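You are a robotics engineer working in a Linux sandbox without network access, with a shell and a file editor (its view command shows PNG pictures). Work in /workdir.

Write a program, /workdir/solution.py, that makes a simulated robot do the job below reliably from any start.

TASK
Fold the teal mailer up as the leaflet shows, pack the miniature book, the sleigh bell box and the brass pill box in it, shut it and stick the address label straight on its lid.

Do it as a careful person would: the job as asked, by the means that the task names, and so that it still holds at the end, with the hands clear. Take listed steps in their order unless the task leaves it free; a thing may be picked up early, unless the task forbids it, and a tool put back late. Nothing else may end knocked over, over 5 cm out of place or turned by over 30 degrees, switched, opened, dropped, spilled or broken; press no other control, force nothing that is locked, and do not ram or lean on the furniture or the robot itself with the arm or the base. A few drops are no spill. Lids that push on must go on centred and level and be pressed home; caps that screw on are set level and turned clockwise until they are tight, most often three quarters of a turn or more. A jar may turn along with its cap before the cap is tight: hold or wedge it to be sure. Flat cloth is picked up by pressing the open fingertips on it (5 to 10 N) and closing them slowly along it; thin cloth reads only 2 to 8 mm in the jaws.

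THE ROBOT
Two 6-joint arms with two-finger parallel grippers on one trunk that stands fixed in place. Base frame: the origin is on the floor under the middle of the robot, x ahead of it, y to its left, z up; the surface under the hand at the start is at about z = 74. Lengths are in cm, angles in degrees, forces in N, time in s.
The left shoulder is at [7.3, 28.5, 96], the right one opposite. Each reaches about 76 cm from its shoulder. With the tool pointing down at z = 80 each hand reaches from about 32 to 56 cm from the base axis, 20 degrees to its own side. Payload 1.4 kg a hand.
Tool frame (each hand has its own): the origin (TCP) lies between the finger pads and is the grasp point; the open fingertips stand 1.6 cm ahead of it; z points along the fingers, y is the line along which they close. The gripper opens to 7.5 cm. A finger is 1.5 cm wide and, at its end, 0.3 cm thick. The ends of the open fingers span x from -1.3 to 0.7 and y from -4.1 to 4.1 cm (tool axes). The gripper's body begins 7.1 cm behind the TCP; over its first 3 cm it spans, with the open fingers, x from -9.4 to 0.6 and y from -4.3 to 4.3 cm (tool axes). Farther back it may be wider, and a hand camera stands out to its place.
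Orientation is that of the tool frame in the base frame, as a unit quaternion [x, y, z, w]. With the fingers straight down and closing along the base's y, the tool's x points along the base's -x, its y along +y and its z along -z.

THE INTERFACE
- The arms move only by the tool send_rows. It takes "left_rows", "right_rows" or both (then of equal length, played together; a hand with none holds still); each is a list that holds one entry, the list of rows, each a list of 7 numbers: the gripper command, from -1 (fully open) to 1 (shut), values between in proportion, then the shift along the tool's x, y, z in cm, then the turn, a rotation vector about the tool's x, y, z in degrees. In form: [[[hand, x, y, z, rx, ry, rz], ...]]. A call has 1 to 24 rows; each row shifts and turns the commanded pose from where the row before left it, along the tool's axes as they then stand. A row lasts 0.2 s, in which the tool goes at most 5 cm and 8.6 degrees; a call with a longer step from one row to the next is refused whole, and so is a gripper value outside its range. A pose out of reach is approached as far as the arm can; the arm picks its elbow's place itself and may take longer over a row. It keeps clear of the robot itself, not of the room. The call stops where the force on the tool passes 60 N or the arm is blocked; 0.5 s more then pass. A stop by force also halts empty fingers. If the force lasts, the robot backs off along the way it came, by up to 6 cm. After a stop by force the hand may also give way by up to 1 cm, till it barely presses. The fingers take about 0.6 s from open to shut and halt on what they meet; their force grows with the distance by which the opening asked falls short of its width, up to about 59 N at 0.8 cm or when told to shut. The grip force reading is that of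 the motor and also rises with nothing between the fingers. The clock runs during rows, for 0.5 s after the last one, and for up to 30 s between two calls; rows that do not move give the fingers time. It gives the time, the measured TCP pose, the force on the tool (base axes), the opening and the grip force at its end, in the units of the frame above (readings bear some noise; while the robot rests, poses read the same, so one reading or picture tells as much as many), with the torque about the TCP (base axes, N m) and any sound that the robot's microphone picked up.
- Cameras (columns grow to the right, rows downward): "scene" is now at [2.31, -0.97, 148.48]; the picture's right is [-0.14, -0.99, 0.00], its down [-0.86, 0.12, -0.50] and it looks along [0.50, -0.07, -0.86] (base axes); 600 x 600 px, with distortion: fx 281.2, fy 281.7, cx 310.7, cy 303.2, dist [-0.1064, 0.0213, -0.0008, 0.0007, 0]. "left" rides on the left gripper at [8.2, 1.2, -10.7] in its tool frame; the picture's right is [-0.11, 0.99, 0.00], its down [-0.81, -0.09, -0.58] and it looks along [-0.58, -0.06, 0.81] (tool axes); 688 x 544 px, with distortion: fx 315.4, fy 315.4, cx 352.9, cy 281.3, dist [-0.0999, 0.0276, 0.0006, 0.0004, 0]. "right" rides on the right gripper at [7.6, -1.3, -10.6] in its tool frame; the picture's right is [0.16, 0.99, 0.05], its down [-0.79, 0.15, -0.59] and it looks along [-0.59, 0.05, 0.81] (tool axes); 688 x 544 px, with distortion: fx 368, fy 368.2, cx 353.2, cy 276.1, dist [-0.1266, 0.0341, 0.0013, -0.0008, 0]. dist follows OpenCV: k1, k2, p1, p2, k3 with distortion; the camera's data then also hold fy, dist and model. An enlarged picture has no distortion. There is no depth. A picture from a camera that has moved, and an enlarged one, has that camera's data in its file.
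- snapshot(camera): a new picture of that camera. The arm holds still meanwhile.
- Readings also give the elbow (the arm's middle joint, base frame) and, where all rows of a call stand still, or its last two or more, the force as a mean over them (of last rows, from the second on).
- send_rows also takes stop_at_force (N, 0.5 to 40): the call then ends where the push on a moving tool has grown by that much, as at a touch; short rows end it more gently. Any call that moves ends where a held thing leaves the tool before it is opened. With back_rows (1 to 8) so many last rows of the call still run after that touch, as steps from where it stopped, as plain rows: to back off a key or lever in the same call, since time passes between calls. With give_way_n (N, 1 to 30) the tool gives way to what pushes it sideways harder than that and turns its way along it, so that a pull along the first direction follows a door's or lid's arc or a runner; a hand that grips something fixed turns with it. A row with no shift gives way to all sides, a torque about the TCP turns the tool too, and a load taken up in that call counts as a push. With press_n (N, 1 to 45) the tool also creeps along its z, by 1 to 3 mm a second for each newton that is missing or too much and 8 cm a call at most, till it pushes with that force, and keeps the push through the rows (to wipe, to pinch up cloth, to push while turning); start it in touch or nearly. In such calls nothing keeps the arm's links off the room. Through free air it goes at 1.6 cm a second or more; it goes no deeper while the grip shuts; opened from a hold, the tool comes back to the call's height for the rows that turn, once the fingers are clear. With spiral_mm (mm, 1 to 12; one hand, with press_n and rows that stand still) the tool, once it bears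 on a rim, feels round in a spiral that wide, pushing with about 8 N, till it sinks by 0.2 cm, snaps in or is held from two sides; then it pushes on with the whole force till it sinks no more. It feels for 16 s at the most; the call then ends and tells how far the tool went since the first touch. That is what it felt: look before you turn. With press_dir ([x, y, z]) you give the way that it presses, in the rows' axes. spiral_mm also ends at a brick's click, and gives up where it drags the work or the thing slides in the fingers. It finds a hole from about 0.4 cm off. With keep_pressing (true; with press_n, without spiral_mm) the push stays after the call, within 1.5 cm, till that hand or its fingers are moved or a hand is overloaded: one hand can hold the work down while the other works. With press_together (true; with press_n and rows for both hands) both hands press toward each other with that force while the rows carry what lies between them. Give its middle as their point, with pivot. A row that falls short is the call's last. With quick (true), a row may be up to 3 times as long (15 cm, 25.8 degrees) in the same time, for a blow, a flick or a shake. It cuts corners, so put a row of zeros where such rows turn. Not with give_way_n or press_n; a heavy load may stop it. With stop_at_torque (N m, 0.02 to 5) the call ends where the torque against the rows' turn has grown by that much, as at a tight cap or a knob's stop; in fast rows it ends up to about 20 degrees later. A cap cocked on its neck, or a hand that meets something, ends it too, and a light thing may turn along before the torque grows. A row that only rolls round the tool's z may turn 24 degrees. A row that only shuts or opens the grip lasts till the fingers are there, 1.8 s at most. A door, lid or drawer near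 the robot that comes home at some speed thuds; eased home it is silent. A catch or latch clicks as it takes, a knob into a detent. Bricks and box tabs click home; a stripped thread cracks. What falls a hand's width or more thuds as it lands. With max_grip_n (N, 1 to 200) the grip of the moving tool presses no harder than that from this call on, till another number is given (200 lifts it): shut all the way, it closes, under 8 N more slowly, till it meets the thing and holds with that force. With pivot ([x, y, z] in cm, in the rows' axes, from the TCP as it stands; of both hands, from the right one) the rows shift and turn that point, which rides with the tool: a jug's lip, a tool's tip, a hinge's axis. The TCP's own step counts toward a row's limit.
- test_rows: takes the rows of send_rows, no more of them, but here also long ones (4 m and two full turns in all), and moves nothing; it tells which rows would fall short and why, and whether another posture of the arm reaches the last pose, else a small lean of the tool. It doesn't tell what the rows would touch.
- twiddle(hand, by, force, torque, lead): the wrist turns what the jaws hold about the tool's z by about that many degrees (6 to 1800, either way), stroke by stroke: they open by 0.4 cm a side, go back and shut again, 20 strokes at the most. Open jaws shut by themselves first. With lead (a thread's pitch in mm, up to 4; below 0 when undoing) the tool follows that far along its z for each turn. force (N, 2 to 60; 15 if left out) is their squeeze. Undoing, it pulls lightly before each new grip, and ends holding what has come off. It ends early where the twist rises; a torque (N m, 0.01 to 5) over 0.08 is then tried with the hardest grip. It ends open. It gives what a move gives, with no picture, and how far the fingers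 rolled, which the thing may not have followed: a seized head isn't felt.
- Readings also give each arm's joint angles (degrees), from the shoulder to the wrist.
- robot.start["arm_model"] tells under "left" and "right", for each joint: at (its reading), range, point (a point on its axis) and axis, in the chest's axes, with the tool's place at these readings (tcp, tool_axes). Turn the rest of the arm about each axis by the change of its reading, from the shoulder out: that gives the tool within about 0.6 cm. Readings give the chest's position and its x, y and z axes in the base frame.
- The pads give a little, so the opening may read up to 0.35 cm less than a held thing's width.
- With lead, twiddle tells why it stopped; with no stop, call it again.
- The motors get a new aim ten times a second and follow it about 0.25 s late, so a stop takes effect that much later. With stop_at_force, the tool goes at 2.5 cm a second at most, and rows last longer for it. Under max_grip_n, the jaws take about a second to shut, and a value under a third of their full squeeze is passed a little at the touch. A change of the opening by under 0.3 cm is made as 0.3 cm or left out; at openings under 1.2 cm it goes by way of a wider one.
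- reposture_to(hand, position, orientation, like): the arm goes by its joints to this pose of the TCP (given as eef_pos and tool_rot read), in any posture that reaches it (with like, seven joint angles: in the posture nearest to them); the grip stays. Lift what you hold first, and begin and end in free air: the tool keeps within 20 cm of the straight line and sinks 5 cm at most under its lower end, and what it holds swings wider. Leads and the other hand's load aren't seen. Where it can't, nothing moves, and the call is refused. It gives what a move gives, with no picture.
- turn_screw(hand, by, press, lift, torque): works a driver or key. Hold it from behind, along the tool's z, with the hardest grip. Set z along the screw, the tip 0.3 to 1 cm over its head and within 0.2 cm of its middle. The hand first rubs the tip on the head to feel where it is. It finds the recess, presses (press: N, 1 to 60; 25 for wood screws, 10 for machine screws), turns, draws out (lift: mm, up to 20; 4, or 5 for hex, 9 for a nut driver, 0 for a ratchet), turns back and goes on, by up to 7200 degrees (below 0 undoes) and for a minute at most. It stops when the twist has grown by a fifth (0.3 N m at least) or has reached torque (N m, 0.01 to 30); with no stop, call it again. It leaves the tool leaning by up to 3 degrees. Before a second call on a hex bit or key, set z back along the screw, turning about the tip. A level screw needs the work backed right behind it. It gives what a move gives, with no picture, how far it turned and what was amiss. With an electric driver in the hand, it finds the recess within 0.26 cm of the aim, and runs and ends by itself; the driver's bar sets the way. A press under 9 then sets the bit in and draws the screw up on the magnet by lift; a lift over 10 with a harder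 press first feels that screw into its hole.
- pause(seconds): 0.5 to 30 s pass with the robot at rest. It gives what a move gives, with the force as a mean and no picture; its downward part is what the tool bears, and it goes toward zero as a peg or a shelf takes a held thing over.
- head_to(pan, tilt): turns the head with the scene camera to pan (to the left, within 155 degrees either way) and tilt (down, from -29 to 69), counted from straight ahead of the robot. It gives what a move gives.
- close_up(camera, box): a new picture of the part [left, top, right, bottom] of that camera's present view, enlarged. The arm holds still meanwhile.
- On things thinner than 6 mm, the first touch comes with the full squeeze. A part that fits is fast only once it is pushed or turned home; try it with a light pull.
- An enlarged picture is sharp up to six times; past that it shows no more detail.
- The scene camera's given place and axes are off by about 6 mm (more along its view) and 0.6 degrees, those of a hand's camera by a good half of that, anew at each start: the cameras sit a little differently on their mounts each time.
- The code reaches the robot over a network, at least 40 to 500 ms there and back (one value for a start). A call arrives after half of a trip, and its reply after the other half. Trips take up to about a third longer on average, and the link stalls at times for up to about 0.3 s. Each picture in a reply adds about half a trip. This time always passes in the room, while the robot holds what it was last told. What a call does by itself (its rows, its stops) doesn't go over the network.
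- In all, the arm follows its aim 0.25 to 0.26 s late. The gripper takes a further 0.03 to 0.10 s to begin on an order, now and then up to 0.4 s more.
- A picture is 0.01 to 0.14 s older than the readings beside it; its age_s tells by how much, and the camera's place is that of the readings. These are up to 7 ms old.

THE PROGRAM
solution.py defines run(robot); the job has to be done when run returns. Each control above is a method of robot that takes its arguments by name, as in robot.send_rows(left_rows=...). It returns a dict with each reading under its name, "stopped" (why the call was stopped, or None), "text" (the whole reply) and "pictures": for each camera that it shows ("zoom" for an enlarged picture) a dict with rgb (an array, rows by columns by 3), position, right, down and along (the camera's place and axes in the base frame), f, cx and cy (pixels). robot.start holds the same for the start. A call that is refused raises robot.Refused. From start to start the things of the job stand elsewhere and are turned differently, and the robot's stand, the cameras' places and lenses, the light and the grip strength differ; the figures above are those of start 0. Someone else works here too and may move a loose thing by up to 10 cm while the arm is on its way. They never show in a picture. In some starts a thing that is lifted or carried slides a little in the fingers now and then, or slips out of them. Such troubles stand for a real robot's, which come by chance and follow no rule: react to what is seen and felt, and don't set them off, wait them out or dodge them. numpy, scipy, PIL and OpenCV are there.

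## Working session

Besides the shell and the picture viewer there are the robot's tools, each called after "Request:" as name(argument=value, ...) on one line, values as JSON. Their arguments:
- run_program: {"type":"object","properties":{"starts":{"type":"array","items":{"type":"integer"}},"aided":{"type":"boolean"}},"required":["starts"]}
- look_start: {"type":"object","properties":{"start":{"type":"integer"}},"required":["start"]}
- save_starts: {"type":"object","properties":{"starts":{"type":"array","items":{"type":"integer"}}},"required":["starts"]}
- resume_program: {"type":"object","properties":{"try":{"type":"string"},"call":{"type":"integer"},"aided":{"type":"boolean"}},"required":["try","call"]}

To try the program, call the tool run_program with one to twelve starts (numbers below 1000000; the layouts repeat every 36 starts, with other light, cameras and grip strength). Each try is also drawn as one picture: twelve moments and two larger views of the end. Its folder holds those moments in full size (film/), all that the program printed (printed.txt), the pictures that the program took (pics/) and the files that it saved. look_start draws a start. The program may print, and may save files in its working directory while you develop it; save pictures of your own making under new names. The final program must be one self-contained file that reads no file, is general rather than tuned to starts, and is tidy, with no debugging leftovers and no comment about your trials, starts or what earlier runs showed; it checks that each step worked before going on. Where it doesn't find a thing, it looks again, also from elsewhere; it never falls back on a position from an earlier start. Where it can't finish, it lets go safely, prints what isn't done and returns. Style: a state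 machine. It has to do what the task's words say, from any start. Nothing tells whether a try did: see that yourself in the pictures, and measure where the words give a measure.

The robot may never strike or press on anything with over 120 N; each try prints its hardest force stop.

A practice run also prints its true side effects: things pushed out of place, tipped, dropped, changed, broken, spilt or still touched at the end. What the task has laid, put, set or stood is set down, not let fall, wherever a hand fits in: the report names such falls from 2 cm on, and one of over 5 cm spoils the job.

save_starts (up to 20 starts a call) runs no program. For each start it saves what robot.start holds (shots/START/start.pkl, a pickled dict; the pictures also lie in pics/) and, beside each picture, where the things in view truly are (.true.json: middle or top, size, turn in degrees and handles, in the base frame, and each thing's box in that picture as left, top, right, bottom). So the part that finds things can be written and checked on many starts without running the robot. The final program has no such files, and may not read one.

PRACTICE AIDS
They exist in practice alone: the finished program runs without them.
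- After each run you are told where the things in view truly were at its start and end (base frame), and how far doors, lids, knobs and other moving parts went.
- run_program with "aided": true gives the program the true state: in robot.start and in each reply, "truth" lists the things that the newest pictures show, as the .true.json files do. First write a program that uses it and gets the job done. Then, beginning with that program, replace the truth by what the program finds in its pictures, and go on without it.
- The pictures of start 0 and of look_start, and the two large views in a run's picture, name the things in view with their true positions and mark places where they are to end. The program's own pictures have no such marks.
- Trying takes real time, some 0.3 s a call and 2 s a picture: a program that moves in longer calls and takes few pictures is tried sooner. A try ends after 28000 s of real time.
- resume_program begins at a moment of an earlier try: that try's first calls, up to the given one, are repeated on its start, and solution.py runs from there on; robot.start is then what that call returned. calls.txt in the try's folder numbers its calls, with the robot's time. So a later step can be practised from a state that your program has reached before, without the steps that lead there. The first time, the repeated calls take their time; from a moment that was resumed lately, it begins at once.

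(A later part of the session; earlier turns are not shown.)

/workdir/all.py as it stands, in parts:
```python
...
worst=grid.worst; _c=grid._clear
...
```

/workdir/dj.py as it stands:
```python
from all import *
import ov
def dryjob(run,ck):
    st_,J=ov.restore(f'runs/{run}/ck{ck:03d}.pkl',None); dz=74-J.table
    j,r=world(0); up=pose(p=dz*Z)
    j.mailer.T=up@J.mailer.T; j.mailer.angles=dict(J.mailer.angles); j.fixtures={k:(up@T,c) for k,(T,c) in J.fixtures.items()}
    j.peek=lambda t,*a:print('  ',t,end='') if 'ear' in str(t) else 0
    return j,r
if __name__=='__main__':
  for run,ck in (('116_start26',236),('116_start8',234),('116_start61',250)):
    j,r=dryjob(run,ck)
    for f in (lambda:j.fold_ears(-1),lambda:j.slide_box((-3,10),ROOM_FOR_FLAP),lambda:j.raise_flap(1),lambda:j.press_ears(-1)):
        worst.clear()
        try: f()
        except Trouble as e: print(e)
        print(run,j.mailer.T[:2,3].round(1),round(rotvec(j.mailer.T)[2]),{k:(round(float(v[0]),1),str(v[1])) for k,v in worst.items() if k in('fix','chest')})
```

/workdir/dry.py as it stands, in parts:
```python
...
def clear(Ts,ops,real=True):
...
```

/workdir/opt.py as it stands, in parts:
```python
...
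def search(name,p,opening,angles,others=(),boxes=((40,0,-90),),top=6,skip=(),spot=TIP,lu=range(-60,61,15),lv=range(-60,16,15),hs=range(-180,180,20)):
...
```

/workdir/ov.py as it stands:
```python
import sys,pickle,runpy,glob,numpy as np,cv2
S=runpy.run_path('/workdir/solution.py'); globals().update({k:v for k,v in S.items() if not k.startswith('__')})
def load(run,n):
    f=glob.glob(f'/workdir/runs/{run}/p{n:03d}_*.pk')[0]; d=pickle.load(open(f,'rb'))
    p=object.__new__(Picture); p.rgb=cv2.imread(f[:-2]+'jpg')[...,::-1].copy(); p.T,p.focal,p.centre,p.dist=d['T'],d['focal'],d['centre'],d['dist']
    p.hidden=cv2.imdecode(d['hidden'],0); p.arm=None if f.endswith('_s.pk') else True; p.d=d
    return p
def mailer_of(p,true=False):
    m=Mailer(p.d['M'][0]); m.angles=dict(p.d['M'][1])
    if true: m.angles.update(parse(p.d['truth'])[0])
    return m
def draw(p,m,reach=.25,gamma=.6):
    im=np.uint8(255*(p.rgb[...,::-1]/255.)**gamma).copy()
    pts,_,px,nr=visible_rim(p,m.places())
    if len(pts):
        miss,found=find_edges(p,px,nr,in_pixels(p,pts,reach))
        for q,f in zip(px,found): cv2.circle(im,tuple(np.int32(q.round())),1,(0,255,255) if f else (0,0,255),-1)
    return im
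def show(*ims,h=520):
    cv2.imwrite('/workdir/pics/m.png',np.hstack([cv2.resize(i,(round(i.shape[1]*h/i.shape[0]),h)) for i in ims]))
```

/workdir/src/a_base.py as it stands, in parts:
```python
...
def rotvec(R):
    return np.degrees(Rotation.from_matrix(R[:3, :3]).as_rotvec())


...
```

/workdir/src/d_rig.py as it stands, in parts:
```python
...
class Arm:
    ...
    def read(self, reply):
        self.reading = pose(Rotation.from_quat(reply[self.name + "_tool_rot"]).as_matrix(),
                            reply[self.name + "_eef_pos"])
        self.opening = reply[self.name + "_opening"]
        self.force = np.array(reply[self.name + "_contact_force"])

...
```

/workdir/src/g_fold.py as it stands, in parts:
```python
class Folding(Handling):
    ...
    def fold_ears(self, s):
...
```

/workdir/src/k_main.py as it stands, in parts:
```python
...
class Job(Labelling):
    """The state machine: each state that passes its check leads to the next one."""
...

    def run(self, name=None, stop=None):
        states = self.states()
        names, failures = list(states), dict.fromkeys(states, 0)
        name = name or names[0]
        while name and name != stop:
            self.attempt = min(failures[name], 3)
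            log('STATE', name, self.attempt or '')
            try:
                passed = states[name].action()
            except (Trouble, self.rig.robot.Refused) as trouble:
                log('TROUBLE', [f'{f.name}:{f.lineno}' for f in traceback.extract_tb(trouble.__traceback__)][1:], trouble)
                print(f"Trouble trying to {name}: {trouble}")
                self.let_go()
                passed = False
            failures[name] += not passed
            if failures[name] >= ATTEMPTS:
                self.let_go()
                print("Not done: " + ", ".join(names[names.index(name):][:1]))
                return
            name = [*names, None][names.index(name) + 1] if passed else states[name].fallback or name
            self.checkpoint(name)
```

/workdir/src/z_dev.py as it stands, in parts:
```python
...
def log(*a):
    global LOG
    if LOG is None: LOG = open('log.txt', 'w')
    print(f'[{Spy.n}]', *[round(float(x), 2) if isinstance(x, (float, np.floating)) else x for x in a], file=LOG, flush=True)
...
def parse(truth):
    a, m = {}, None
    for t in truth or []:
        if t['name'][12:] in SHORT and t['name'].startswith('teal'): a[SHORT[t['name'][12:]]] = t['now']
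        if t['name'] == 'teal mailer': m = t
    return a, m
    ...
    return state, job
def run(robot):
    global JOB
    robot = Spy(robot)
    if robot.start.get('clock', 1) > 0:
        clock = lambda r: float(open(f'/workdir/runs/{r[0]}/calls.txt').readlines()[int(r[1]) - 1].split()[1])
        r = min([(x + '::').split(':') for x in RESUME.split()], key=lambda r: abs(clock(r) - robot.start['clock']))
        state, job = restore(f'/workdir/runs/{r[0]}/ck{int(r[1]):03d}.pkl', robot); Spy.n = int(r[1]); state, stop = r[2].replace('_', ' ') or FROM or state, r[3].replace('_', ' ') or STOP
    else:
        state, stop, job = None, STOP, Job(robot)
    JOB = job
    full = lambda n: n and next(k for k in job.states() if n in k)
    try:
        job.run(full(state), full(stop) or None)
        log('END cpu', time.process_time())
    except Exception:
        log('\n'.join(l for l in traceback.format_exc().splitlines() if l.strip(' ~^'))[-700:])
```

```bash
cd /workdir && cat src/c_model.py; sed -n '1,257p' src/e_vision.py; sed -n '/^def plan_view/,/^def match_sketch/p;/^Thing = /,/^def find_tray/p' src/e_vision.py
```

```text
# The mailer's frame: x to its right, y toward the lid, z up from the table under its floor.
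CARD = 0.3
HALF_LONG, HALF_WIDE, HIGH = 9.82, 5.9, 6.31
EAR_X, WING_X, WING, ROLL = 9.49, 8.72, 5.33, 0.67
LID_Y, TUCK_Y = 12.23, 23.66


def mirrored(points, sx=1, sy=1):
    return [(sx * x, sy * y) for x, y in points]


def cut_pattern():
    """Each panel's parent, a point on its crease, the way it extends, and its outline."""
    def across(points):
        return points + mirrored(points, sx=-1)[::-1]

    def along(points):
        return points + mirrored(points, sy=-1)[::-1]

    top, inner = HALF_LONG + HIGH, HALF_LONG + HIGH + ROLL
    ear = [(EAR_X, 6.3), (14.5, 6.3), (14.9, 6.7), (14.9, 10.4), (12.42, 11.76), (EAR_X, 11.93)]
    wing = [(WING_X, 12.47), (9.55, 12.6), (10.4, 12.97), (11.2, 13.55), (12.1, 14.45), (13.05, 15.7),
            (14.05, 17.27), (14.05, 21.1), (WING_X, 22.95)]
    panels = {
        "floor": (None, (0, 0), Y, across([(HALF_LONG, -HALF_WIDE), (HALF_LONG, HALF_WIDE)])),
        "front": ("floor", (0, -HALF_WIDE), -Y,
                  across([(0.3, -11.1), (0.85, -11.5), (1.05, -12.14), (EAR_X, -12.14), (EAR_X, -HALF_WIDE)])),
        "back": ("floor", (0, HALF_WIDE), Y, across([(EAR_X, HALF_WIDE), (EAR_X, LID_Y)])),
        "lid": ("back", (0, LID_Y), Y, across([(WING_X, LID_Y), (WING_X, TUCK_Y)])),
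        "tuck": ("lid", (0, TUCK_Y), Y,
                 across([(8.22, TUCK_Y), (8.22, 26.95), (8.04, 27.87), (7.52, 28.65), (6.74, 29.17), (5.82, 29.35)])),
    }
    for s in (-1, 1):
        panels["outer", s] = ("floor", (s * HALF_LONG, 0), s * X,
                              mirrored(along([(HALF_LONG, HALF_WIDE), (10.4, 6.05), (top, 6.05)]), s))
        panels["top", s] = (("outer", s), (s * top, 0), s * X, mirrored(along([(top, 5.63), (inner, 5.61)]), s))
        panels["inner", s] = (("top", s), (s * inner, 0), s * X, mirrored(along([(inner, 5.61), (22.8, 5.33)]), s))
        panels["front ear", s] = ("front", (s * EAR_X, 0), s * X, mirrored(ear, s, -1))
        panels["back ear", s] = ("back", (s * EAR_X, 0), s * X, mirrored(ear, s))
        panels["wing", s] = ("lid", (s * WING_X, 0), s * X, mirrored(wing, s))
    return panels


PANELS = cut_pattern()
SLOTS = [mirrored([(8.88, 1.86), (9.36, 1.86), (9.36, 4.33), (8.88, 4.33)], sx, sy)
         for sx in (-1, 1) for sy in (-1, 1)]


def folded(angles):
    """For each panel, the motion that takes it from the flat blank to its folded place."""
    places = {}
    for name, (parent, crease, outward, _) in PANELS.items():
        places[name] = np.eye(4) if parent is None else places[parent] @ about(
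            np.array([*crease, CARD / 2]), (outward[1], -outward[0], 0), angles.get(name, 0.0))
    return places


class Picture:
    """A picture with its camera's lens and pose."""

    def __init__(self, data):
        self.rgb = np.asarray(data["rgb"])
        axes = Rotation.from_matrix(np.array([data["right"], data["down"], data["along"]]).T).as_matrix()
        self.T = pose(axes, data["position"])
        self.focal = np.array([data["f"], data.get("fy", data["f"])])
        self.centre = np.array([data["cx"], data["cy"]])
        self.dist = np.array(data.get("dist", np.zeros(5)), float)
        self.hidden = np.zeros(self.rgb.shape[:2], np.uint8)

    def hide(self, solids):
        """Marks the pixels that convex solids cover, each given by its corners."""
        for corners in solids:
            local = apply(inv(self.T), corners)
            local = local[local[:, 2] > 0.2 * np.linalg.norm(local, axis=1)]
            if len(local) > 2:
                cv2.fillConvexPoly(self.hidden, cv2.convexHull(self.pixels(local).astype(np.int32)), 1)

    def pixels(self, points):
        """Pixels of points that are given in the camera's own frame."""
        depth = np.maximum(points[..., 2], 0.05)
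        x, y = points[..., 0] / depth, points[..., 1] / depth
        k1, k2, p1, p2, _ = self.dist
        r = np.minimum(x * x + y * y, 4.0)
        gain = 1 + k1 * r + k2 * r * r
        bent = np.stack([x * gain + 2 * p1 * x * y + p2 * (r + 2 * x * x),
                         y * gain + 2 * p2 * x * y + p1 * (r + 2 * y * y)], -1)
        return np.clip(bent * self.focal + self.centre, -2e4, 2e4)

    def project(self, points):
        return self.pixels(apply(inv(self.T), points))

    def rays(self, pixels):
        flat = (np.asarray(pixels, float).reshape(-1, 1, 2) - self.centre) / self.focal
        flat = cv2.undistortPoints(flat, np.eye(3), self.dist).reshape(-1, 2)
        return np.c_[flat, np.ones(len(flat))] @ self.T[:3, :3].T

    def on_level(self, points, z):
        """Where the lines of sight through points meet a level."""
        rays = points - self.T[:3, 3]
        return self.T[:3, 3] + rays * ((z - self.T[2, 3]) / rays[:, 2:])

    def shows(self, pixels, margin=2):
        size = np.array(self.rgb.shape[1::-1])
        cells = np.clip(np.round(pixels), 0, size - 1).astype(int)
        return (((pixels >= margin) & (pixels <= size - 1 - margin)).all(-1)
                & (self.hidden[cells[..., 1], cells[..., 0]] == 0))


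def sample(image, pixels):
    pixels = pixels.astype(np.float32)
    return cv2.remap(image, pixels[..., 0], pixels[..., 1], cv2.INTER_LINEAR, borderMode=cv2.BORDER_REPLICATE)


NAMES = list(PANELS)
OUTLINES = [np.array([(x, y, CARD / 2) for x, y in panel[3]]) for panel in PANELS.values()]
PATTERN_SCALE, PATTERN_CORNER = 20, np.array([-24.0, -13.0])


def pattern_map():
    """The flat blank as a raster that holds each spot's panel number."""
    raster = np.full((44 * PATTERN_SCALE, 48 * PATTERN_SCALE), -1, np.int16)
    for k, outline in [*enumerate(panel[3] for panel in PANELS.values()), *((-1, slot) for slot in SLOTS)]:
        cv2.fillPoly(raster, [np.round((outline - PATTERN_CORNER) * PATTERN_SCALE).astype(np.int32)], k)
    return raster


PATTERN = pattern_map()


def panel_at(points):
    cells = np.round((np.clip(points[..., :2], -99, 99) - PATTERN_CORNER) * PATTERN_SCALE).astype(int)
    return PATTERN[np.clip(cells[..., 1], 0, len(PATTERN) - 1), np.clip(cells[..., 0], 0, PATTERN.shape[1] - 1)]


def edge_samples():
    """Points along every panel's rim: place, outward direction, panel, and the panel beyond it or -1."""
    rows = []
    for k, outline, sense in ([(k, panel[3], 1) for k, panel in enumerate(PANELS.values())]
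                              + [(0, slot, -1) for slot in SLOTS]):
        outline = np.array(outline, float)
        sense *= np.sign(cv2.contourArea(outline.astype(np.float32), True))
        for a, b in zip(outline, np.roll(outline, -1, 0)):
            count = max(1, int(np.linalg.norm(b - a) / 0.45))
            outward = sense * unit([b[1] - a[1], a[0] - b[0]])
            rows += [[*(a + (b - a) * (i + 0.5) / count), CARD / 2, *outward, 0, k] for i in range(count)]
    rows = np.array(rows)
    return rows[:, :3], rows[:, 3:6], rows[:, 6].astype(int), panel_at(rows[:, :3] + 0.12 * rows[:, 3:6])


RIM, RIM_OUT, RIM_PANEL, RIM_BEYOND = edge_samples()


def carried_by(name):
    """Which panels turn along with this one."""
    def hangs_on(other):
        return other is not None and (other == name or hangs_on(PANELS[other][0]))
    return np.array([hangs_on(other) for other in NAMES])


def teal_of(picture):
    """How teal each pixel is: in grey levels, and as a share of its brightness."""
    if not hasattr(picture, "teal"):
        image = cv2.GaussianBlur(picture.rgb.astype(np.float32), (0, 0), 0.7)
        red, green, blue = image.transpose(2, 0, 1)
        level = (green + blue) / 2 - red
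        share = (level - np.maximum(np.abs(green - blue) - 0.6 * level, 0)) / ((green + blue) / 2 + 8)
        picture.teal = np.dstack([level, share, red])
    return picture.teal


class Mailer:
    """Where the mailer lies and how far each crease is folded."""

    def __init__(self, T):
        self.T, self.angles = T, {name: 0.0 for name in NAMES[1:]}

    def places(self, angles=None):
        return np.array([self.T @ place for place in folded({**self.angles, **(angles or {})}).values()])

    def place(self, name, angles=None):
        return self.T @ folded({**self.angles, **(angles or {})})[name]


def first_hit(places, eye, points):
    """The share of the way from the eye to each point at which a panel is met first."""
    nearest = np.full(len(points), np.inf)
    for k, place in enumerate(places):
        back = inv(place)
        start, ends = apply(back, eye), apply(back, points)
        for face in (0.0, CARD):
            share = (face - start[2]) / (ends[:, 2] - start[2] + 1e-9)
            hit = (panel_at(start + share[:, None] * (ends - start)) == k) & (share > 0)
            nearest = np.where(hit, np.minimum(nearest, share), nearest)
    return nearest


def visible_rim(picture, places, using=None):
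    """The rim points at which teal should end in a picture: places, panels, pixels and normals.

    Teal ends at the mailer's outline, and on both sides of the brown stripe of a cut edge.
    """
    def dot(a, b):
        return (a * b).sum(1, keepdims=True)

    def units(vectors):
        return vectors / (np.sqrt(dot(vectors, vectors)) + 1e-9)

    chosen = np.arange(len(RIM)) if using is None else np.flatnonzero(using[RIM_PANEL])
    eye, panel, cut = picture.T[:3, 3], RIM_PANEL[chosen], RIM_BEYOND[chosen, None] < 0
    R = places[panel, :3, :3]
    middles = np.einsum("nij,nj->ni", R, RIM[chosen]) + places[panel, :3, 3]
    outward, normal = np.einsum("nij,nj->ni", R, RIM_OUT[chosen]), R[:, :, 2]
    distance, view, tangent = np.linalg.norm(eye - middles, axis=1), units(eye - middles), np.cross(normal, outward)
    across, facing = units(np.cross(tangent, view)), dot(view, normal)
    striped = cut[:, 0] & (dot(view, outward)[:, 0] * CARD * picture.focal[0] / distance > 2.0)
    away, through = across * np.sign(dot(across, outward)), across * np.sign(dot(across, normal))
    kinds = [(~striped & (np.abs(facing[:, 0]) > 0.12), np.where(cut, np.sign(facing) * normal, away), away),
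             (striped, -normal, through), (striped, normal, -through)]
    rows = np.concatenate([np.flatnonzero(mask) for mask, _, _ in kinds])
    points = middles[rows] + CARD / 2 * np.vstack([offset[mask] for mask, offset, _ in kinds])
    across = np.vstack([way[mask] for mask, _, way in kinds])
    pixels = picture.project(points)
    normals = picture.project(points + 0.02 * across) - pixels
    along = units(picture.project(points + 0.02 * tangent[rows]) - pixels)
    normals = units(normals - along * dot(normals, along))
    beside = first_hit(places, eye, points + np.where(striped[rows, None], -0.2, 0.2) * across)
    keep = ((first_hit(places, eye, points) > 1 - 0.6 / distance[rows]) & (np.isfinite(beside) == striped[rows])
            & picture.shows(pixels, 4) & (-view[rows] @ picture.T[:3, 2] > 0.3))
    return points[keep], panel[rows][keep], pixels[keep], normals[keep]


def edge_profiles(picture, pixels, normals, reach):
    """Along each normal: the steps in pixels, how fast the teal drops, and how clearly it ends there."""
    steps = np.arange(-int(reach) - 4, int(reach) + 4.1, 0.5)
    spots = pixels[:, None] + steps[None, :, None] * normals[:, None]
    level, share, _ = sample(teal_of(picture), spots).transpose(2, 0, 1)
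    inside = picture.shows(spots, 1)
    drop = level[:, 3:-7] - level[:, 7:-3]
    ends = ((share[:, :-10] > 0.2) & (level[:, 8:-2] < 0.62 * level[:, :-10]) & inside[:, :-10] & inside[:, 10:]
            & (drop >= np.roll(drop, 1, 1)) & (drop >= np.roll(drop, -1, 1)))
    return steps[5:-5], drop, ends * drop / (np.abs(level[:, :-10]) + 10)


def find_edges(picture, pixels, normals, reach):
    """How far along each normal the teal ends, within a reach in pixels, and whether it does."""
    steps, drop, merit = edge_profiles(picture, pixels, normals, reach.max())
    merit = merit * (np.abs(steps) <= reach[:, None]) * np.exp(-0.5 * (steps / reach[:, None]) ** 2)
    rows, best = np.arange(len(pixels)), np.clip(merit.argmax(1), 1, len(steps) - 2)
    before, peak, after = (drop[rows, best + k] for k in (-1, 0, 1))
    nudge = 0.25 * (before - after) / np.minimum(before - 2 * peak + after, -1e-3)
    return steps[best] + np.clip(nudge, -0.5, 0.5), merit[rows, best] > 0.12


def edge_slopes(picture, points, pixels, normals):
    """By how many pixels each rim point moves along its normal for a cm along each axis."""
    return np.stack([((picture.project(points + 0.01 * e) - pixels) * normals).sum(1) * 100 for e in np.eye(3)], 1)


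def search_place(mailer, picture, slide, using):
    """Slides and turns the mailer on the table to where most rim points of some panels meet an edge."""
    points, _, pixels, normals = visible_rim(picture, mailer.places(), using)
    if len(points) < 20:
        return
    scale = picture.focal[0] / np.linalg.norm(mailer.T[:3, 3] - picture.T[:3, 3])
    steps, _, merit = edge_profiles(picture, pixels, normals, 2 * slide * scale)
    near = np.minimum(cv2.GaussianBlur(np.float32(merit > 0.12), (0, 1), 0.5 * scale) * 1.25 * scale, 1)
    slope = edge_slopes(picture, points, pixels, normals)
    J = np.c_[slope[:, :2], np.radians(np.cross(points - mailer.T[:3, 3], slope)[:, 2])]
    shifts = np.linspace(-slide, slide, 2 * math.ceil(slide / 0.3) + 1)
    moves = block(shifts, shifts, 4 * shifts)
    cells = np.clip(np.round((moves @ J.T - steps[0]) * 2), 0, len(steps) - 1).astype(int)
    votes = near[np.arange(len(points)), cells].sum(1) - 3 * ((moves / [1, 1, 4] / slide) ** 2).sum(1)
    x, y, yaw = moves[votes.argmax()]
    mailer.T = twist([x, y, 0, 0, 0, yaw], mailer.T[:3, 3]) @ mailer.T


def in_pixels(picture, points, length):
    return np.clip(length * picture.focal[0] / np.linalg.norm(points - picture.T[:3, 3], axis=1), 2.5, 70)


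def fit_mailer(mailer, pictures, slide, creases, cameras, reaches, using=None):
    """Fits the model's rim to the pictures, changing the mailer and the pictures' camera poses.

    slide, creases and cameras give how far the mailer's place (cm), its angles (degrees, by name) and each
    camera (cm, degrees) may be off; reaches are the search widths of the rounds, in cm. Returns for each
    panel how many rim points were expected and how many matched, and the covariance of the unknowns.
    """
    spread = np.r_[slide, slide, 5 * slide, list(creases.values()), np.repeat(np.ravel(cameras), 3)] + 1e-4
    total, first_camera = np.zeros(len(spread)), 3 + len(creases)
    for reach in reaches:
        places, blocks, misses, scales, panels = mailer.places(), [], [], [], []
        expected = np.zeros(len(NAMES))
        for k, picture in enumerate(pictures):
            points, panel, pixels, normals = visible_rim(picture, places, using)
            expected += np.bincount(panel, minlength=len(NAMES))
            if not len(points):
                continue
            width = in_pixels(picture, points, reach)
            miss, found = find_edges(picture, pixels, normals, width)
            slope = edge_slopes(picture, points, pixels, normals)

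            def turning(centre):
                return np.radians(np.cross(points - centre, slope))

            J = np.zeros((len(points), len(spread)))
            J[:, :2], J[:, 2] = slope[:, :2], turning(mailer.T[:3, 3])[:, 2]
            for j, name in enumerate(creases):
                _, crease, outward, _ = PANELS[name]
                place = places[NAMES.index(name)]
                axis = place[:3, :3] @ [outward[1], -outward[0], 0]
                J[:, 3 + j] = turning(apply(place, [*crease, CARD / 2])) @ axis * carried_by(name)[panel]
            J[:, first_camera + 6 * k:][:, :6] = -np.c_[slope, turning(picture.T[:3, 3])]
            blocks.append(J[found])
            misses.append(miss[found])
            scales.append(width[found] / 4)
            panels.append(panel[found])
        if not blocks:
            return expected, 0 * expected, np.diag(spread ** 2)
        J, miss, scale, panel = (np.concatenate(part) for part in (blocks, misses, scales, panels))
        step = np.zeros(len(spread))
        for widen in (3.0, 2.0, 1.4, 1.0, 1.0, 1.0):
            weight = 0.3 / ((widen * scale) ** 2 + (miss - J @ step) ** 2)
            H = J.T @ (weight[:, None] * J) + np.diag(spread ** -2.0)
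            step = np.linalg.solve(H, J.T @ (weight * miss) - total / spread ** 2)
        total += step
        mailer.T = twist([*step[:2], 0, 0, 0, step[2]], mailer.T[:3, 3]) @ mailer.T
        for name, change in zip(creases, step[3:]):
            mailer.angles[name] += change
        for picture, change in zip(pictures, step[first_camera:].reshape(-1, 6)):
            picture.T = twist(change, picture.T[:3, 3]) @ picture.T
    matched = np.bincount(panel[np.abs(miss - J @ step) < 1.6 * scale], minlength=len(NAMES))
    return expected, matched, np.linalg.inv(H)


def agreement(places, pictures, using, reach):
    """How many rim points of some panels meet an edge in the pictures, less a share of those that do not."""
    total = 0.0
    for picture in pictures:
        points, _, pixels, normals = visible_rim(picture, places, using)
        if len(points):
            width = in_pixels(picture, points, reach)
            miss, found = find_edges(picture, pixels, normals, width)
            total += (found * (1 - 0.5 * (miss / width) ** 2) - 0.35).sum()
    return total


def track_mailer(mailer, pictures, slide, ranges):
    """Finds the mailer anew after it slid by up to so many cm and creases moved within (low, high) ranges."""
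    cameras = [(0.15, 0.4) if picture.arm else (0.02, 0.02) for picture in pictures]

    def steady(unknown):
        return ~np.any([carried_by(name) for name in unknown] + [np.zeros(len(NAMES), bool)], axis=0)

    for reach in (slide, slide / 3):
        search_place(mailer, pictures[0], reach, steady(ranges))
    fit_mailer(mailer, pictures, min(slide, 0.5), {}, cameras, (0.5, 0.3), steady(ranges))
    unknown = sorted(ranges, key=NAMES.index)
    for k, name in enumerate(unknown):
        using, (low, high) = carried_by(name) & steady(unknown[k + 1:]), ranges[name]
        mailer.angles[name] = max(np.arange(low, high + 1, 2.0 if using.sum() > 3 else 4.0),
                                  key=lambda angle: agreement(mailer.places({name: angle}), pictures, using, 0.35))
    loose = {name: 6.0 if name in ranges else 1.5 for name in NAMES[1:]}
    return fit_mailer(mailer, pictures, min(slide, 0.3), loose, cameras, (0.5, 0.3, 0.2, 0.2))[:2]


TIP_CORNER = np.array([0.62, 3.88, 1.6])


def plan_view(picture, image, frame, half, step):
    """An image resampled on a square of a frame's plane, rows along its x: places, values and which are seen."""
    marks = np.arange(-round(half / step), round(half / step) + 1) * step
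    grid = apply(frame, np.dstack([*np.meshgrid(marks, marks, indexing="ij"), np.zeros((len(marks),) * 2)]))
    pixels = picture.project(grid)
    return grid, sample(image, pixels), picture.shows(pixels)


def match_sketch(picture, image, solids, frame, half, step, yaws):
Thing = namedtuple("Thing", "name colour long wide high")
PILL_BOX = Thing("pill box", Colour(0, 20, 0.55), 3.0, 3.0, 1.7)
BOOK = Thing("book", Colour(112, 38, 0.22), 6.8, 5.0, 1.6)
BELL_BOX = Thing("sleigh bell box", Colour(228, 24, 0.4), 7.5, 4.8, 2.0)
THINGS = PILL_BOX, BOOK, BELL_BOX


def coloured(picture, colour):
    """The pixels that have a colour, once the cast of the picture's grey parts is taken out."""
    image = cv2.GaussianBlur(picture.rgb.astype(np.float32), (0, 0), 0.7) + 1
    grey = image[(image.min(2) > 0.65 * image.max(2)) & (image.min(2) > 45)]
    image *= np.median(grey.mean(1, keepdims=True) / grey, axis=0) if len(grey) else 1
    hue, saturation, value = cv2.cvtColor(image, cv2.COLOR_RGB2HSV).transpose(2, 0, 1)
    return np.uint8((np.abs((hue - colour.hue + 180) % 360 - 180) < colour.hue_range)
                    & (saturation > colour.saturation) & (saturation * value > 12))


def find_thing(picture, thing, frame, half, step):
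    """The pose (x along its length) and width of a thing's top in a frame's plane, or None."""
    grid, mask, seen = plan_view(picture, coloured(picture, thing.colour), frame, half, step)
    mask = cv2.morphologyEx(mask * seen, cv2.MORPH_CLOSE, np.ones((round(0.8 / step) * 2 + 1,) * 2))
    mask = cv2.morphologyEx(mask, cv2.MORPH_OPEN, np.ones((round(0.5 / step) * 2 + 1,) * 2))
    best, least = None, 0.8
    for outline in cv2.findContours(mask, cv2.RETR_EXTERNAL, cv2.CHAIN_APPROX_SIMPLE)[0]:
        middle, sides, yaw = cv2.minAreaRect(np.float32(outline[:, 0, ::-1] - len(grid) // 2) * step)
        misfit = np.abs(np.log((np.sort(sides) + step) / [thing.wide, thing.long])).sum()
        if misfit < least:
            best, least = (frame @ pose(turn(Z, yaw + 90 * (sides[1] > sides[0])), (*middle, 0)), min(sides) + step), misfit
    return best


def find_tray(picture, near):
```

```bash
cd /workdir && cat > t6.py <<'E'
from dj import *
import re
for run in sys.argv[1:]:
    L=open(f'runs/{run}/log.txt').read(); m=re.search(r'\[(\d+)\] STATE fold the left ears in',L)
    j,r=dryjob(run,int(m[1])); worst.clear()
    j.fold_ears(-1); print('',run,j.mailer.T[:2,3].round(1),round(rotvec(j.mailer.T)[2]),round(j.mailer.angles['back']),re.findall(r'\] ear (\[.*?\] \S+)',L[m.end():])[1],{k:(round(float(v[0]),1),str(v[1])) for k,v in worst.items() if k in('fix','chest','card')})
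E
python3 t6.py 118_start4 118_start19 118_start26 118_start1 > o1.txt & python3 t6.py 118_start31 118_start34 119_start25 118_start20 > o2.txt; wait; cat o1.txt o2.txt
```

```text
   ear [ 40. -12.  98.] 2.5   ear [ 22. -35. 120.] 1.4 118_start4 [43.2  2.8] -90 71 [ 22. -35. 120.] 1.4 {'chest': (6.0, 'Rcam'), 'card': (-1.0, 'Lcarr/Wl'), 'fix': (1.6, 'lcam/feeder')}
   ear [ 40. -12.  98.] 2.5   ear [ 22. -35. 120.] 1.6 118_start19 [41.5  0.5] -90 71 [ 22. -35. 120.] 1.6 {'chest': (4.3, 'Rcam'), 'card': (-1.0, 'Lcarr/Wl'), 'fix': (4.5, 'lbody/feeder')}
   ear [40.  3. 98.] 2.3   ear [ 35. -35. 120.] 1.7 118_start26 [40.5 -5.4] -84 72 [ 35. -35. 120.] 1.8 {'chest': (3.4, 'Rcam'), 'card': (-1.0, 'Lcarr/Wl'), 'fix': (3.5, 'lbody/carton')}
   ear [ 40. -12.  98.] 2.5   ear [ 35. -35. 120.] 1.8 118_start1 [40.5 -6.9] -90 72 [ 35. -35. 120.] 1.8 {'chest': (3.0, 'Rcam'), 'card': (-1.0, 'Lcarr/Wl'), 'fix': (3.6, 'lfing/feeder')}
   ear [ 40. -12.  98.] 1.8   ear [ 22. -35. 120.] 1.6 118_start31 [40.1 15.2] -90 71 [ 22. -35. 120.] 1.6 {'chest': (2.9, 'Lcam'), 'card': (-1.0, 'Lcarr/Wl'), 'fix': (1.2, 'lcam/feeder')}
   ear [40. -7. 98.] 2.4   ear [ 22. -35. 120.] 0.7 118_start34 [ 41.5 -15. ] -87 73 [ 22. -35. 120.] 0.8 {'chest': (3.5, 'Rcam'), 'card': (-1.0, 'Lcarr/Wl'), 'fix': (1.7, 'lcam/feeder')}
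   ear [ 40. -12.  98.] 0.4   ear [ 22. -35. 120.] 1.5 119_start25 [40.5  2.5] -99 70 [ 22. -35. 120.] 1.6 {'chest': (3.5, 'Rcam'), 'card': (-1.0, 'Lcarr/Wl'), 'fix': (1.6, 'lbody/carton')}
   ear [40. -2. 98.] 2.4   ear [ 35. -35. 120.] 1.7 118_start20 [40.5 -1.9] -87 72 [ 35. -35. 120.] 1.8 {'chest': (3.4, 'Rcam'), 'card': (-1.0, 'Lcarr/Wl'), 'fix': (3.4, 'lbody/carton')}
```

```bash
cd /workdir && cp -r src src_119 && cat > final.py <<'E'
"""Builds the stripped program."""
import glob,re,sys,ast
out=[]
for f in sorted(glob.glob('/workdir/src/[a-k]*.py')):
    for l in open(f):
        if re.match(r'\s*(log\(|self\.(peek|feel|checkpoint)\()',l): continue
        out.append(l)
s=''.join(out).replace('def run(self, name=None, stop=None):','def run(self):').replace('name = name or names[0]','name = names[0]').replace('while name and name != stop:','while name:')
s+='\n\ndef run(robot):\n    Job(robot).run()\n'
ast.parse(s); open(sys.argv[1],'w').write(s)
for i,l in enumerate(s.splitlines()):
    if len(l)>120: print(i+1,len(l),l.strip())
names=re.findall(r'(?:def|class) (\w+)',s)+re.findall(r'\b[A-Z][A-Z_]{2,}\b',s)
print(len(s.splitlines()),'lines; unused:',{n for n in names if len(re.findall(r'\b'+n+r'\b',s))<2})
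E
python3 final.py /tmp/f.py; python3 -m pyflakes /tmp/f.py 2>&1 | head -3; python3 -m pycodestyle --version 2>&1 | head -1; python3 -m black --version 2>&1 | head -1
```

```text
844 125 return match_sketch(picture, np.log(picture.rgb.mean(2) + 40), [(-0.75, FEEDER), (0.25, LABEL)], frame, half, step, yaws)
877 124 best, least = (frame @ pose(turn(Z, yaw + 90 * (sides[1] > sides[0])), (*middle, 0)), min(sides) + step), misfit
1057 125 views = [arm.within_reach(pose(hand(np.multiply(lean, (1, s)), s * heading * share), middle + extra), TIP, 6, 50)
1149 121 self.rig.move({arm: [pose(p=shift) @ arm.aim for shift in (0.6 * Z, 2 * Z, 7 * Z - 4 * arm.aim[:3, 2])]})
1165 121 braces = [Station(other.aim, None, np.r_[-0.5 * np.asarray(push)[:2], other.push[2]]) for _, _, push in stations]
1180 124 rim = [(*apply(places[k], point), 1.8) for point, k in zip(RIM[::5], RIM_PANEL[::5]) if math.hypot(*point[:2]) > 10]
1187 140 overlap = weights * np.max([np.minimum(balls[:, 3] - pillar.gaps(apply(T, balls[:, :3])), 4 * (top + balls[:, 3] - balls[:, 2]))
1287 131 step = self.best_place(between(self.mailer.T @ middle, goal @ middle, 1 / math.ceil(askew / 40)) @ inv(middle), [])
1306 133 return self.station(hinge + (WING + out) * crease.out(a), R, 5.5, up * crease.out(a + 90) - inward * crease.out(a), spot)
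1372 129 self.rig.move({self.rig.right: [self.on_wing(back, opening=2.5)] * 4 + [self.on_wing(back, -3, 2.5)]}, 6, max_grip_n=200)
1445 121 dodges = block((40,), (-12, -7, -2, 3), (98,)) if front else block((22, 35), range(-35, 6, 10), (0, 45, 93, 120))
1450 128 behind = 0.6 + gap * (max(1.1 + 0.05 * abs(first[1] - usual[1]) - 0.28 * beyond, 0.6 * beyond) + 0.3 * self.attempt)
1451 124 return self.station(crease.at(angle, radius, -behind) + beyond * upward, R, 0.0, force * crease.out(angle + 90))
1525 141 return self.station((near + far) / 2 + (shift, 0, lift - 0.025 * force), R, np.linalg.norm(far - near) - 0.25, -force * Z, FLANK)
1559 128 return self.station(crease.at(angle, 5.0, -0.2), R, OPEN, force * crease.out(angle + 90), fingertip(R, s * X, OPEN))
1563 137 return self.station((10.1 * s, -0.3, 1.1), R, opening, 0.1 * lean * s * X - down * Z, fingertip(R, s * X, max(opening, 1.1)))
1566 122 return self.station((EAR_X * s, -3.3, 6.7 + lift - 0.02 * force), sided(s, 0, -46), opening, -force * Z, PALM)
1575 136 self.work(arm, [self.behind_flap(s, angle, force=force) for angle, force in np.linspace((start - 10, 0), (108, 1.2), 6)], 4)
1589 124 self.rig.move({arm: [pinching(0.0, lean, 1) for lean in np.repeat([2, -5, 2], [6, 2, 4])]}, 1, max_grip_n=force)
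1600 127 self.rig.move({arm: [palming(0.8 * (load == 0), gap, load) for gap in np.repeat([1.5, opening], [1, 5])]}, 2, PALM)
1605 136 self.rig.move({arm: [palming(0, opening, 3), *[palming(0, 2.5, 3)] * 4, palming(2, 4), palming(8, 4)]}, 5, PALM, max_grip_n=200)
1638 130 self.rig.move({self.arms[s]: [self.on_front(s), *[self.on_front(s, 4.0)] * 5, self.on_front(s, 4.0, 11)]}, max_grip_n=200)
1733 126 point = (side * (self.pill_radius + width / 2 + out), depth - nearer, CARD + 0.9 + 0.04 * tilt * abs(side) + lift)
1804 122 self.work(arm, [on(angle, force=np.interp(angle, (60, 160), (0.5, 2.5))) for angle in np.linspace(65, 165, 7)], 4)
1831 135 self.work(arm, [gripping(lid - 7, 75), gripping(lid, 55), *[gripping(lid, 55, 3.0)] * 2, backed(gripping(lid, 55, 3.0), 7)], 6)
1841 140 return self.station(crease.at(angle, 9.6, -0.15), sided(1, 28, -8), 0.0, force * crease.out(angle + 90), TIP_CORNER * [1, 0, 1])
1860 122 rear, front = apply(places["lid"], (-4.5, TUCK_Y - 2.2, -0.3)), apply(places["tuck"], (-4.5, TUCK_Y + 3.6, 0))
1863 123 return self.station(front, R, opening, force * places["tuck"][:3, :3] @ (0, 0.4, 1), fingertip(R, -Y, opening))
1876 125 entering = [(55, 113, 3.8), (62, 113, 3.5), (68, 111, 3), (71, 108, 2.5), (72, 108, 2), (74, 106, 1.5), (76, 105, 1)]
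1885 131 self.steer(arm, [pressing(74, 42, 4.0, 3), pressing(77, 30, 4.5, 3.5), pressing(82, 15, 5, 4), pressing(90, 8, 5, 5)], 1.5)
1888 123 self.rig.move({holder: [pose(p=up * Z + out * outward) @ holder.aim for up, out in ((1, 0), (1.5, 3), (4, 6))]}, 4)
1969 131 under = [hinge + polar(2 * LABEL_Y / 3, 180 - angle) + (depth * cosine / sine + 0.45, -depth) for angle in (0, 15, 25, 36)]
1973 130 self.rig.move({arm: [*[at(*nip + (-0.1, 0.05), 1.5)] * 3, *[at(*nip, 0, 1.5 * self.pinch[:, 2])] * 5]}, 2, max_grip_n=200)
2108 126 self.rig.move({arm: [T, *[Station(T, opening)] * 3, pose(p=2 * Z - 6 * T[:3, 2]) @ T]}, 4, max_grip_n=200)
2137 lines; unused: {'BORDER_REPLICATE', 'MORPH_CLOSE', 'INTER_LINEAR', 'MORPH_OPEN', 'RETR_EXTERNAL', 'TM_CCORR', 'CHAIN_APPROX_SIMPLE'}
python3.13: No module named pyflakes
python3.13: No module named pycodestyle
python3.13: No module named black
```

```bash
cd /workdir && sed -n '/^class /,/^def setup/p' dry.py | head -60
```

```text
class Fake:
    Refused=ValueError
    def __init__(s):
        s.start=st; s.T={n:pose(Rotation.from_quat(st[n+'_tool_rot']).as_matrix(),st[n+'_eef_pos']) for n in HANDS}; s.o={n:7.5 for n in HANDS}; s.t=0; s.quiet=False
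    def reply(s):
        r={'text':'click'*2*(getattr(s,'least',0)>.5),'stopped':None,'pictures':{},'clock':s.t}
        for n in HANDS:
            arm=getattr(S.JOB.rig,n); T=arm.aim
            r.update({n+'_eef_pos':T[:3,3],n+'_tool_rot':Rotation.from_matrix(T[:3,:3]).as_quat(),n+'_opening':max(s.o[n],getattr(s,'least',.25)),n+'_contact_force':[0,0,0],n+'_gripper_force':0})
        return r
    def reposture_to(s,**k): return s.reply()
    def pause(s,seconds): s.t+=seconds; return s.reply()
    def send_rows(s,left_rows=None,right_rows=None,**k):
        rows={n:r[0] for n,r in (('left',left_rows),('right',right_rows)) if r}; worst={}; N=len(next(iter(rows.values())))
        for i in range(N):
            for n in rows:
                r=rows[n][i]; s.T[n]=s.T[n]@pose(turn(r[4:],1),r[1:4]); s.o[n]=(1-r[0])*3.75
            if (N-1-i)%2==0:
              real={n:AIMS[n][i-N] if n in rows else getattr(S.JOB.rig,n).aim for n in HANDS}
              for k,v in [*clear(real,s.o).items(),*[(k,(v[0],'cmd '+v[1])) for k,v in clear(s.T,s.o,False).items()]]: worst[k]=min(worst.get(k,v),v)
        s.t+=N*.2+.7
        fr=[f for f in traceback.extract_stack() if f.filename=='solution.py' and f.name not in('move','follow','swing')]
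        bad=' '.join(f'{k}={v[0]:.1f}({v[1]})' for k,v in worst.items() if v[0]<{'joint':8,'card':.3,'table':1}.get(k,2.5))
        if bad and not s.quiet: print('>'.join(f'{f.name}:{f.lineno}' for f in fr),bad)
        return s.reply()
def setup(x=40,y=0,yaw=-90,angles={}):
```

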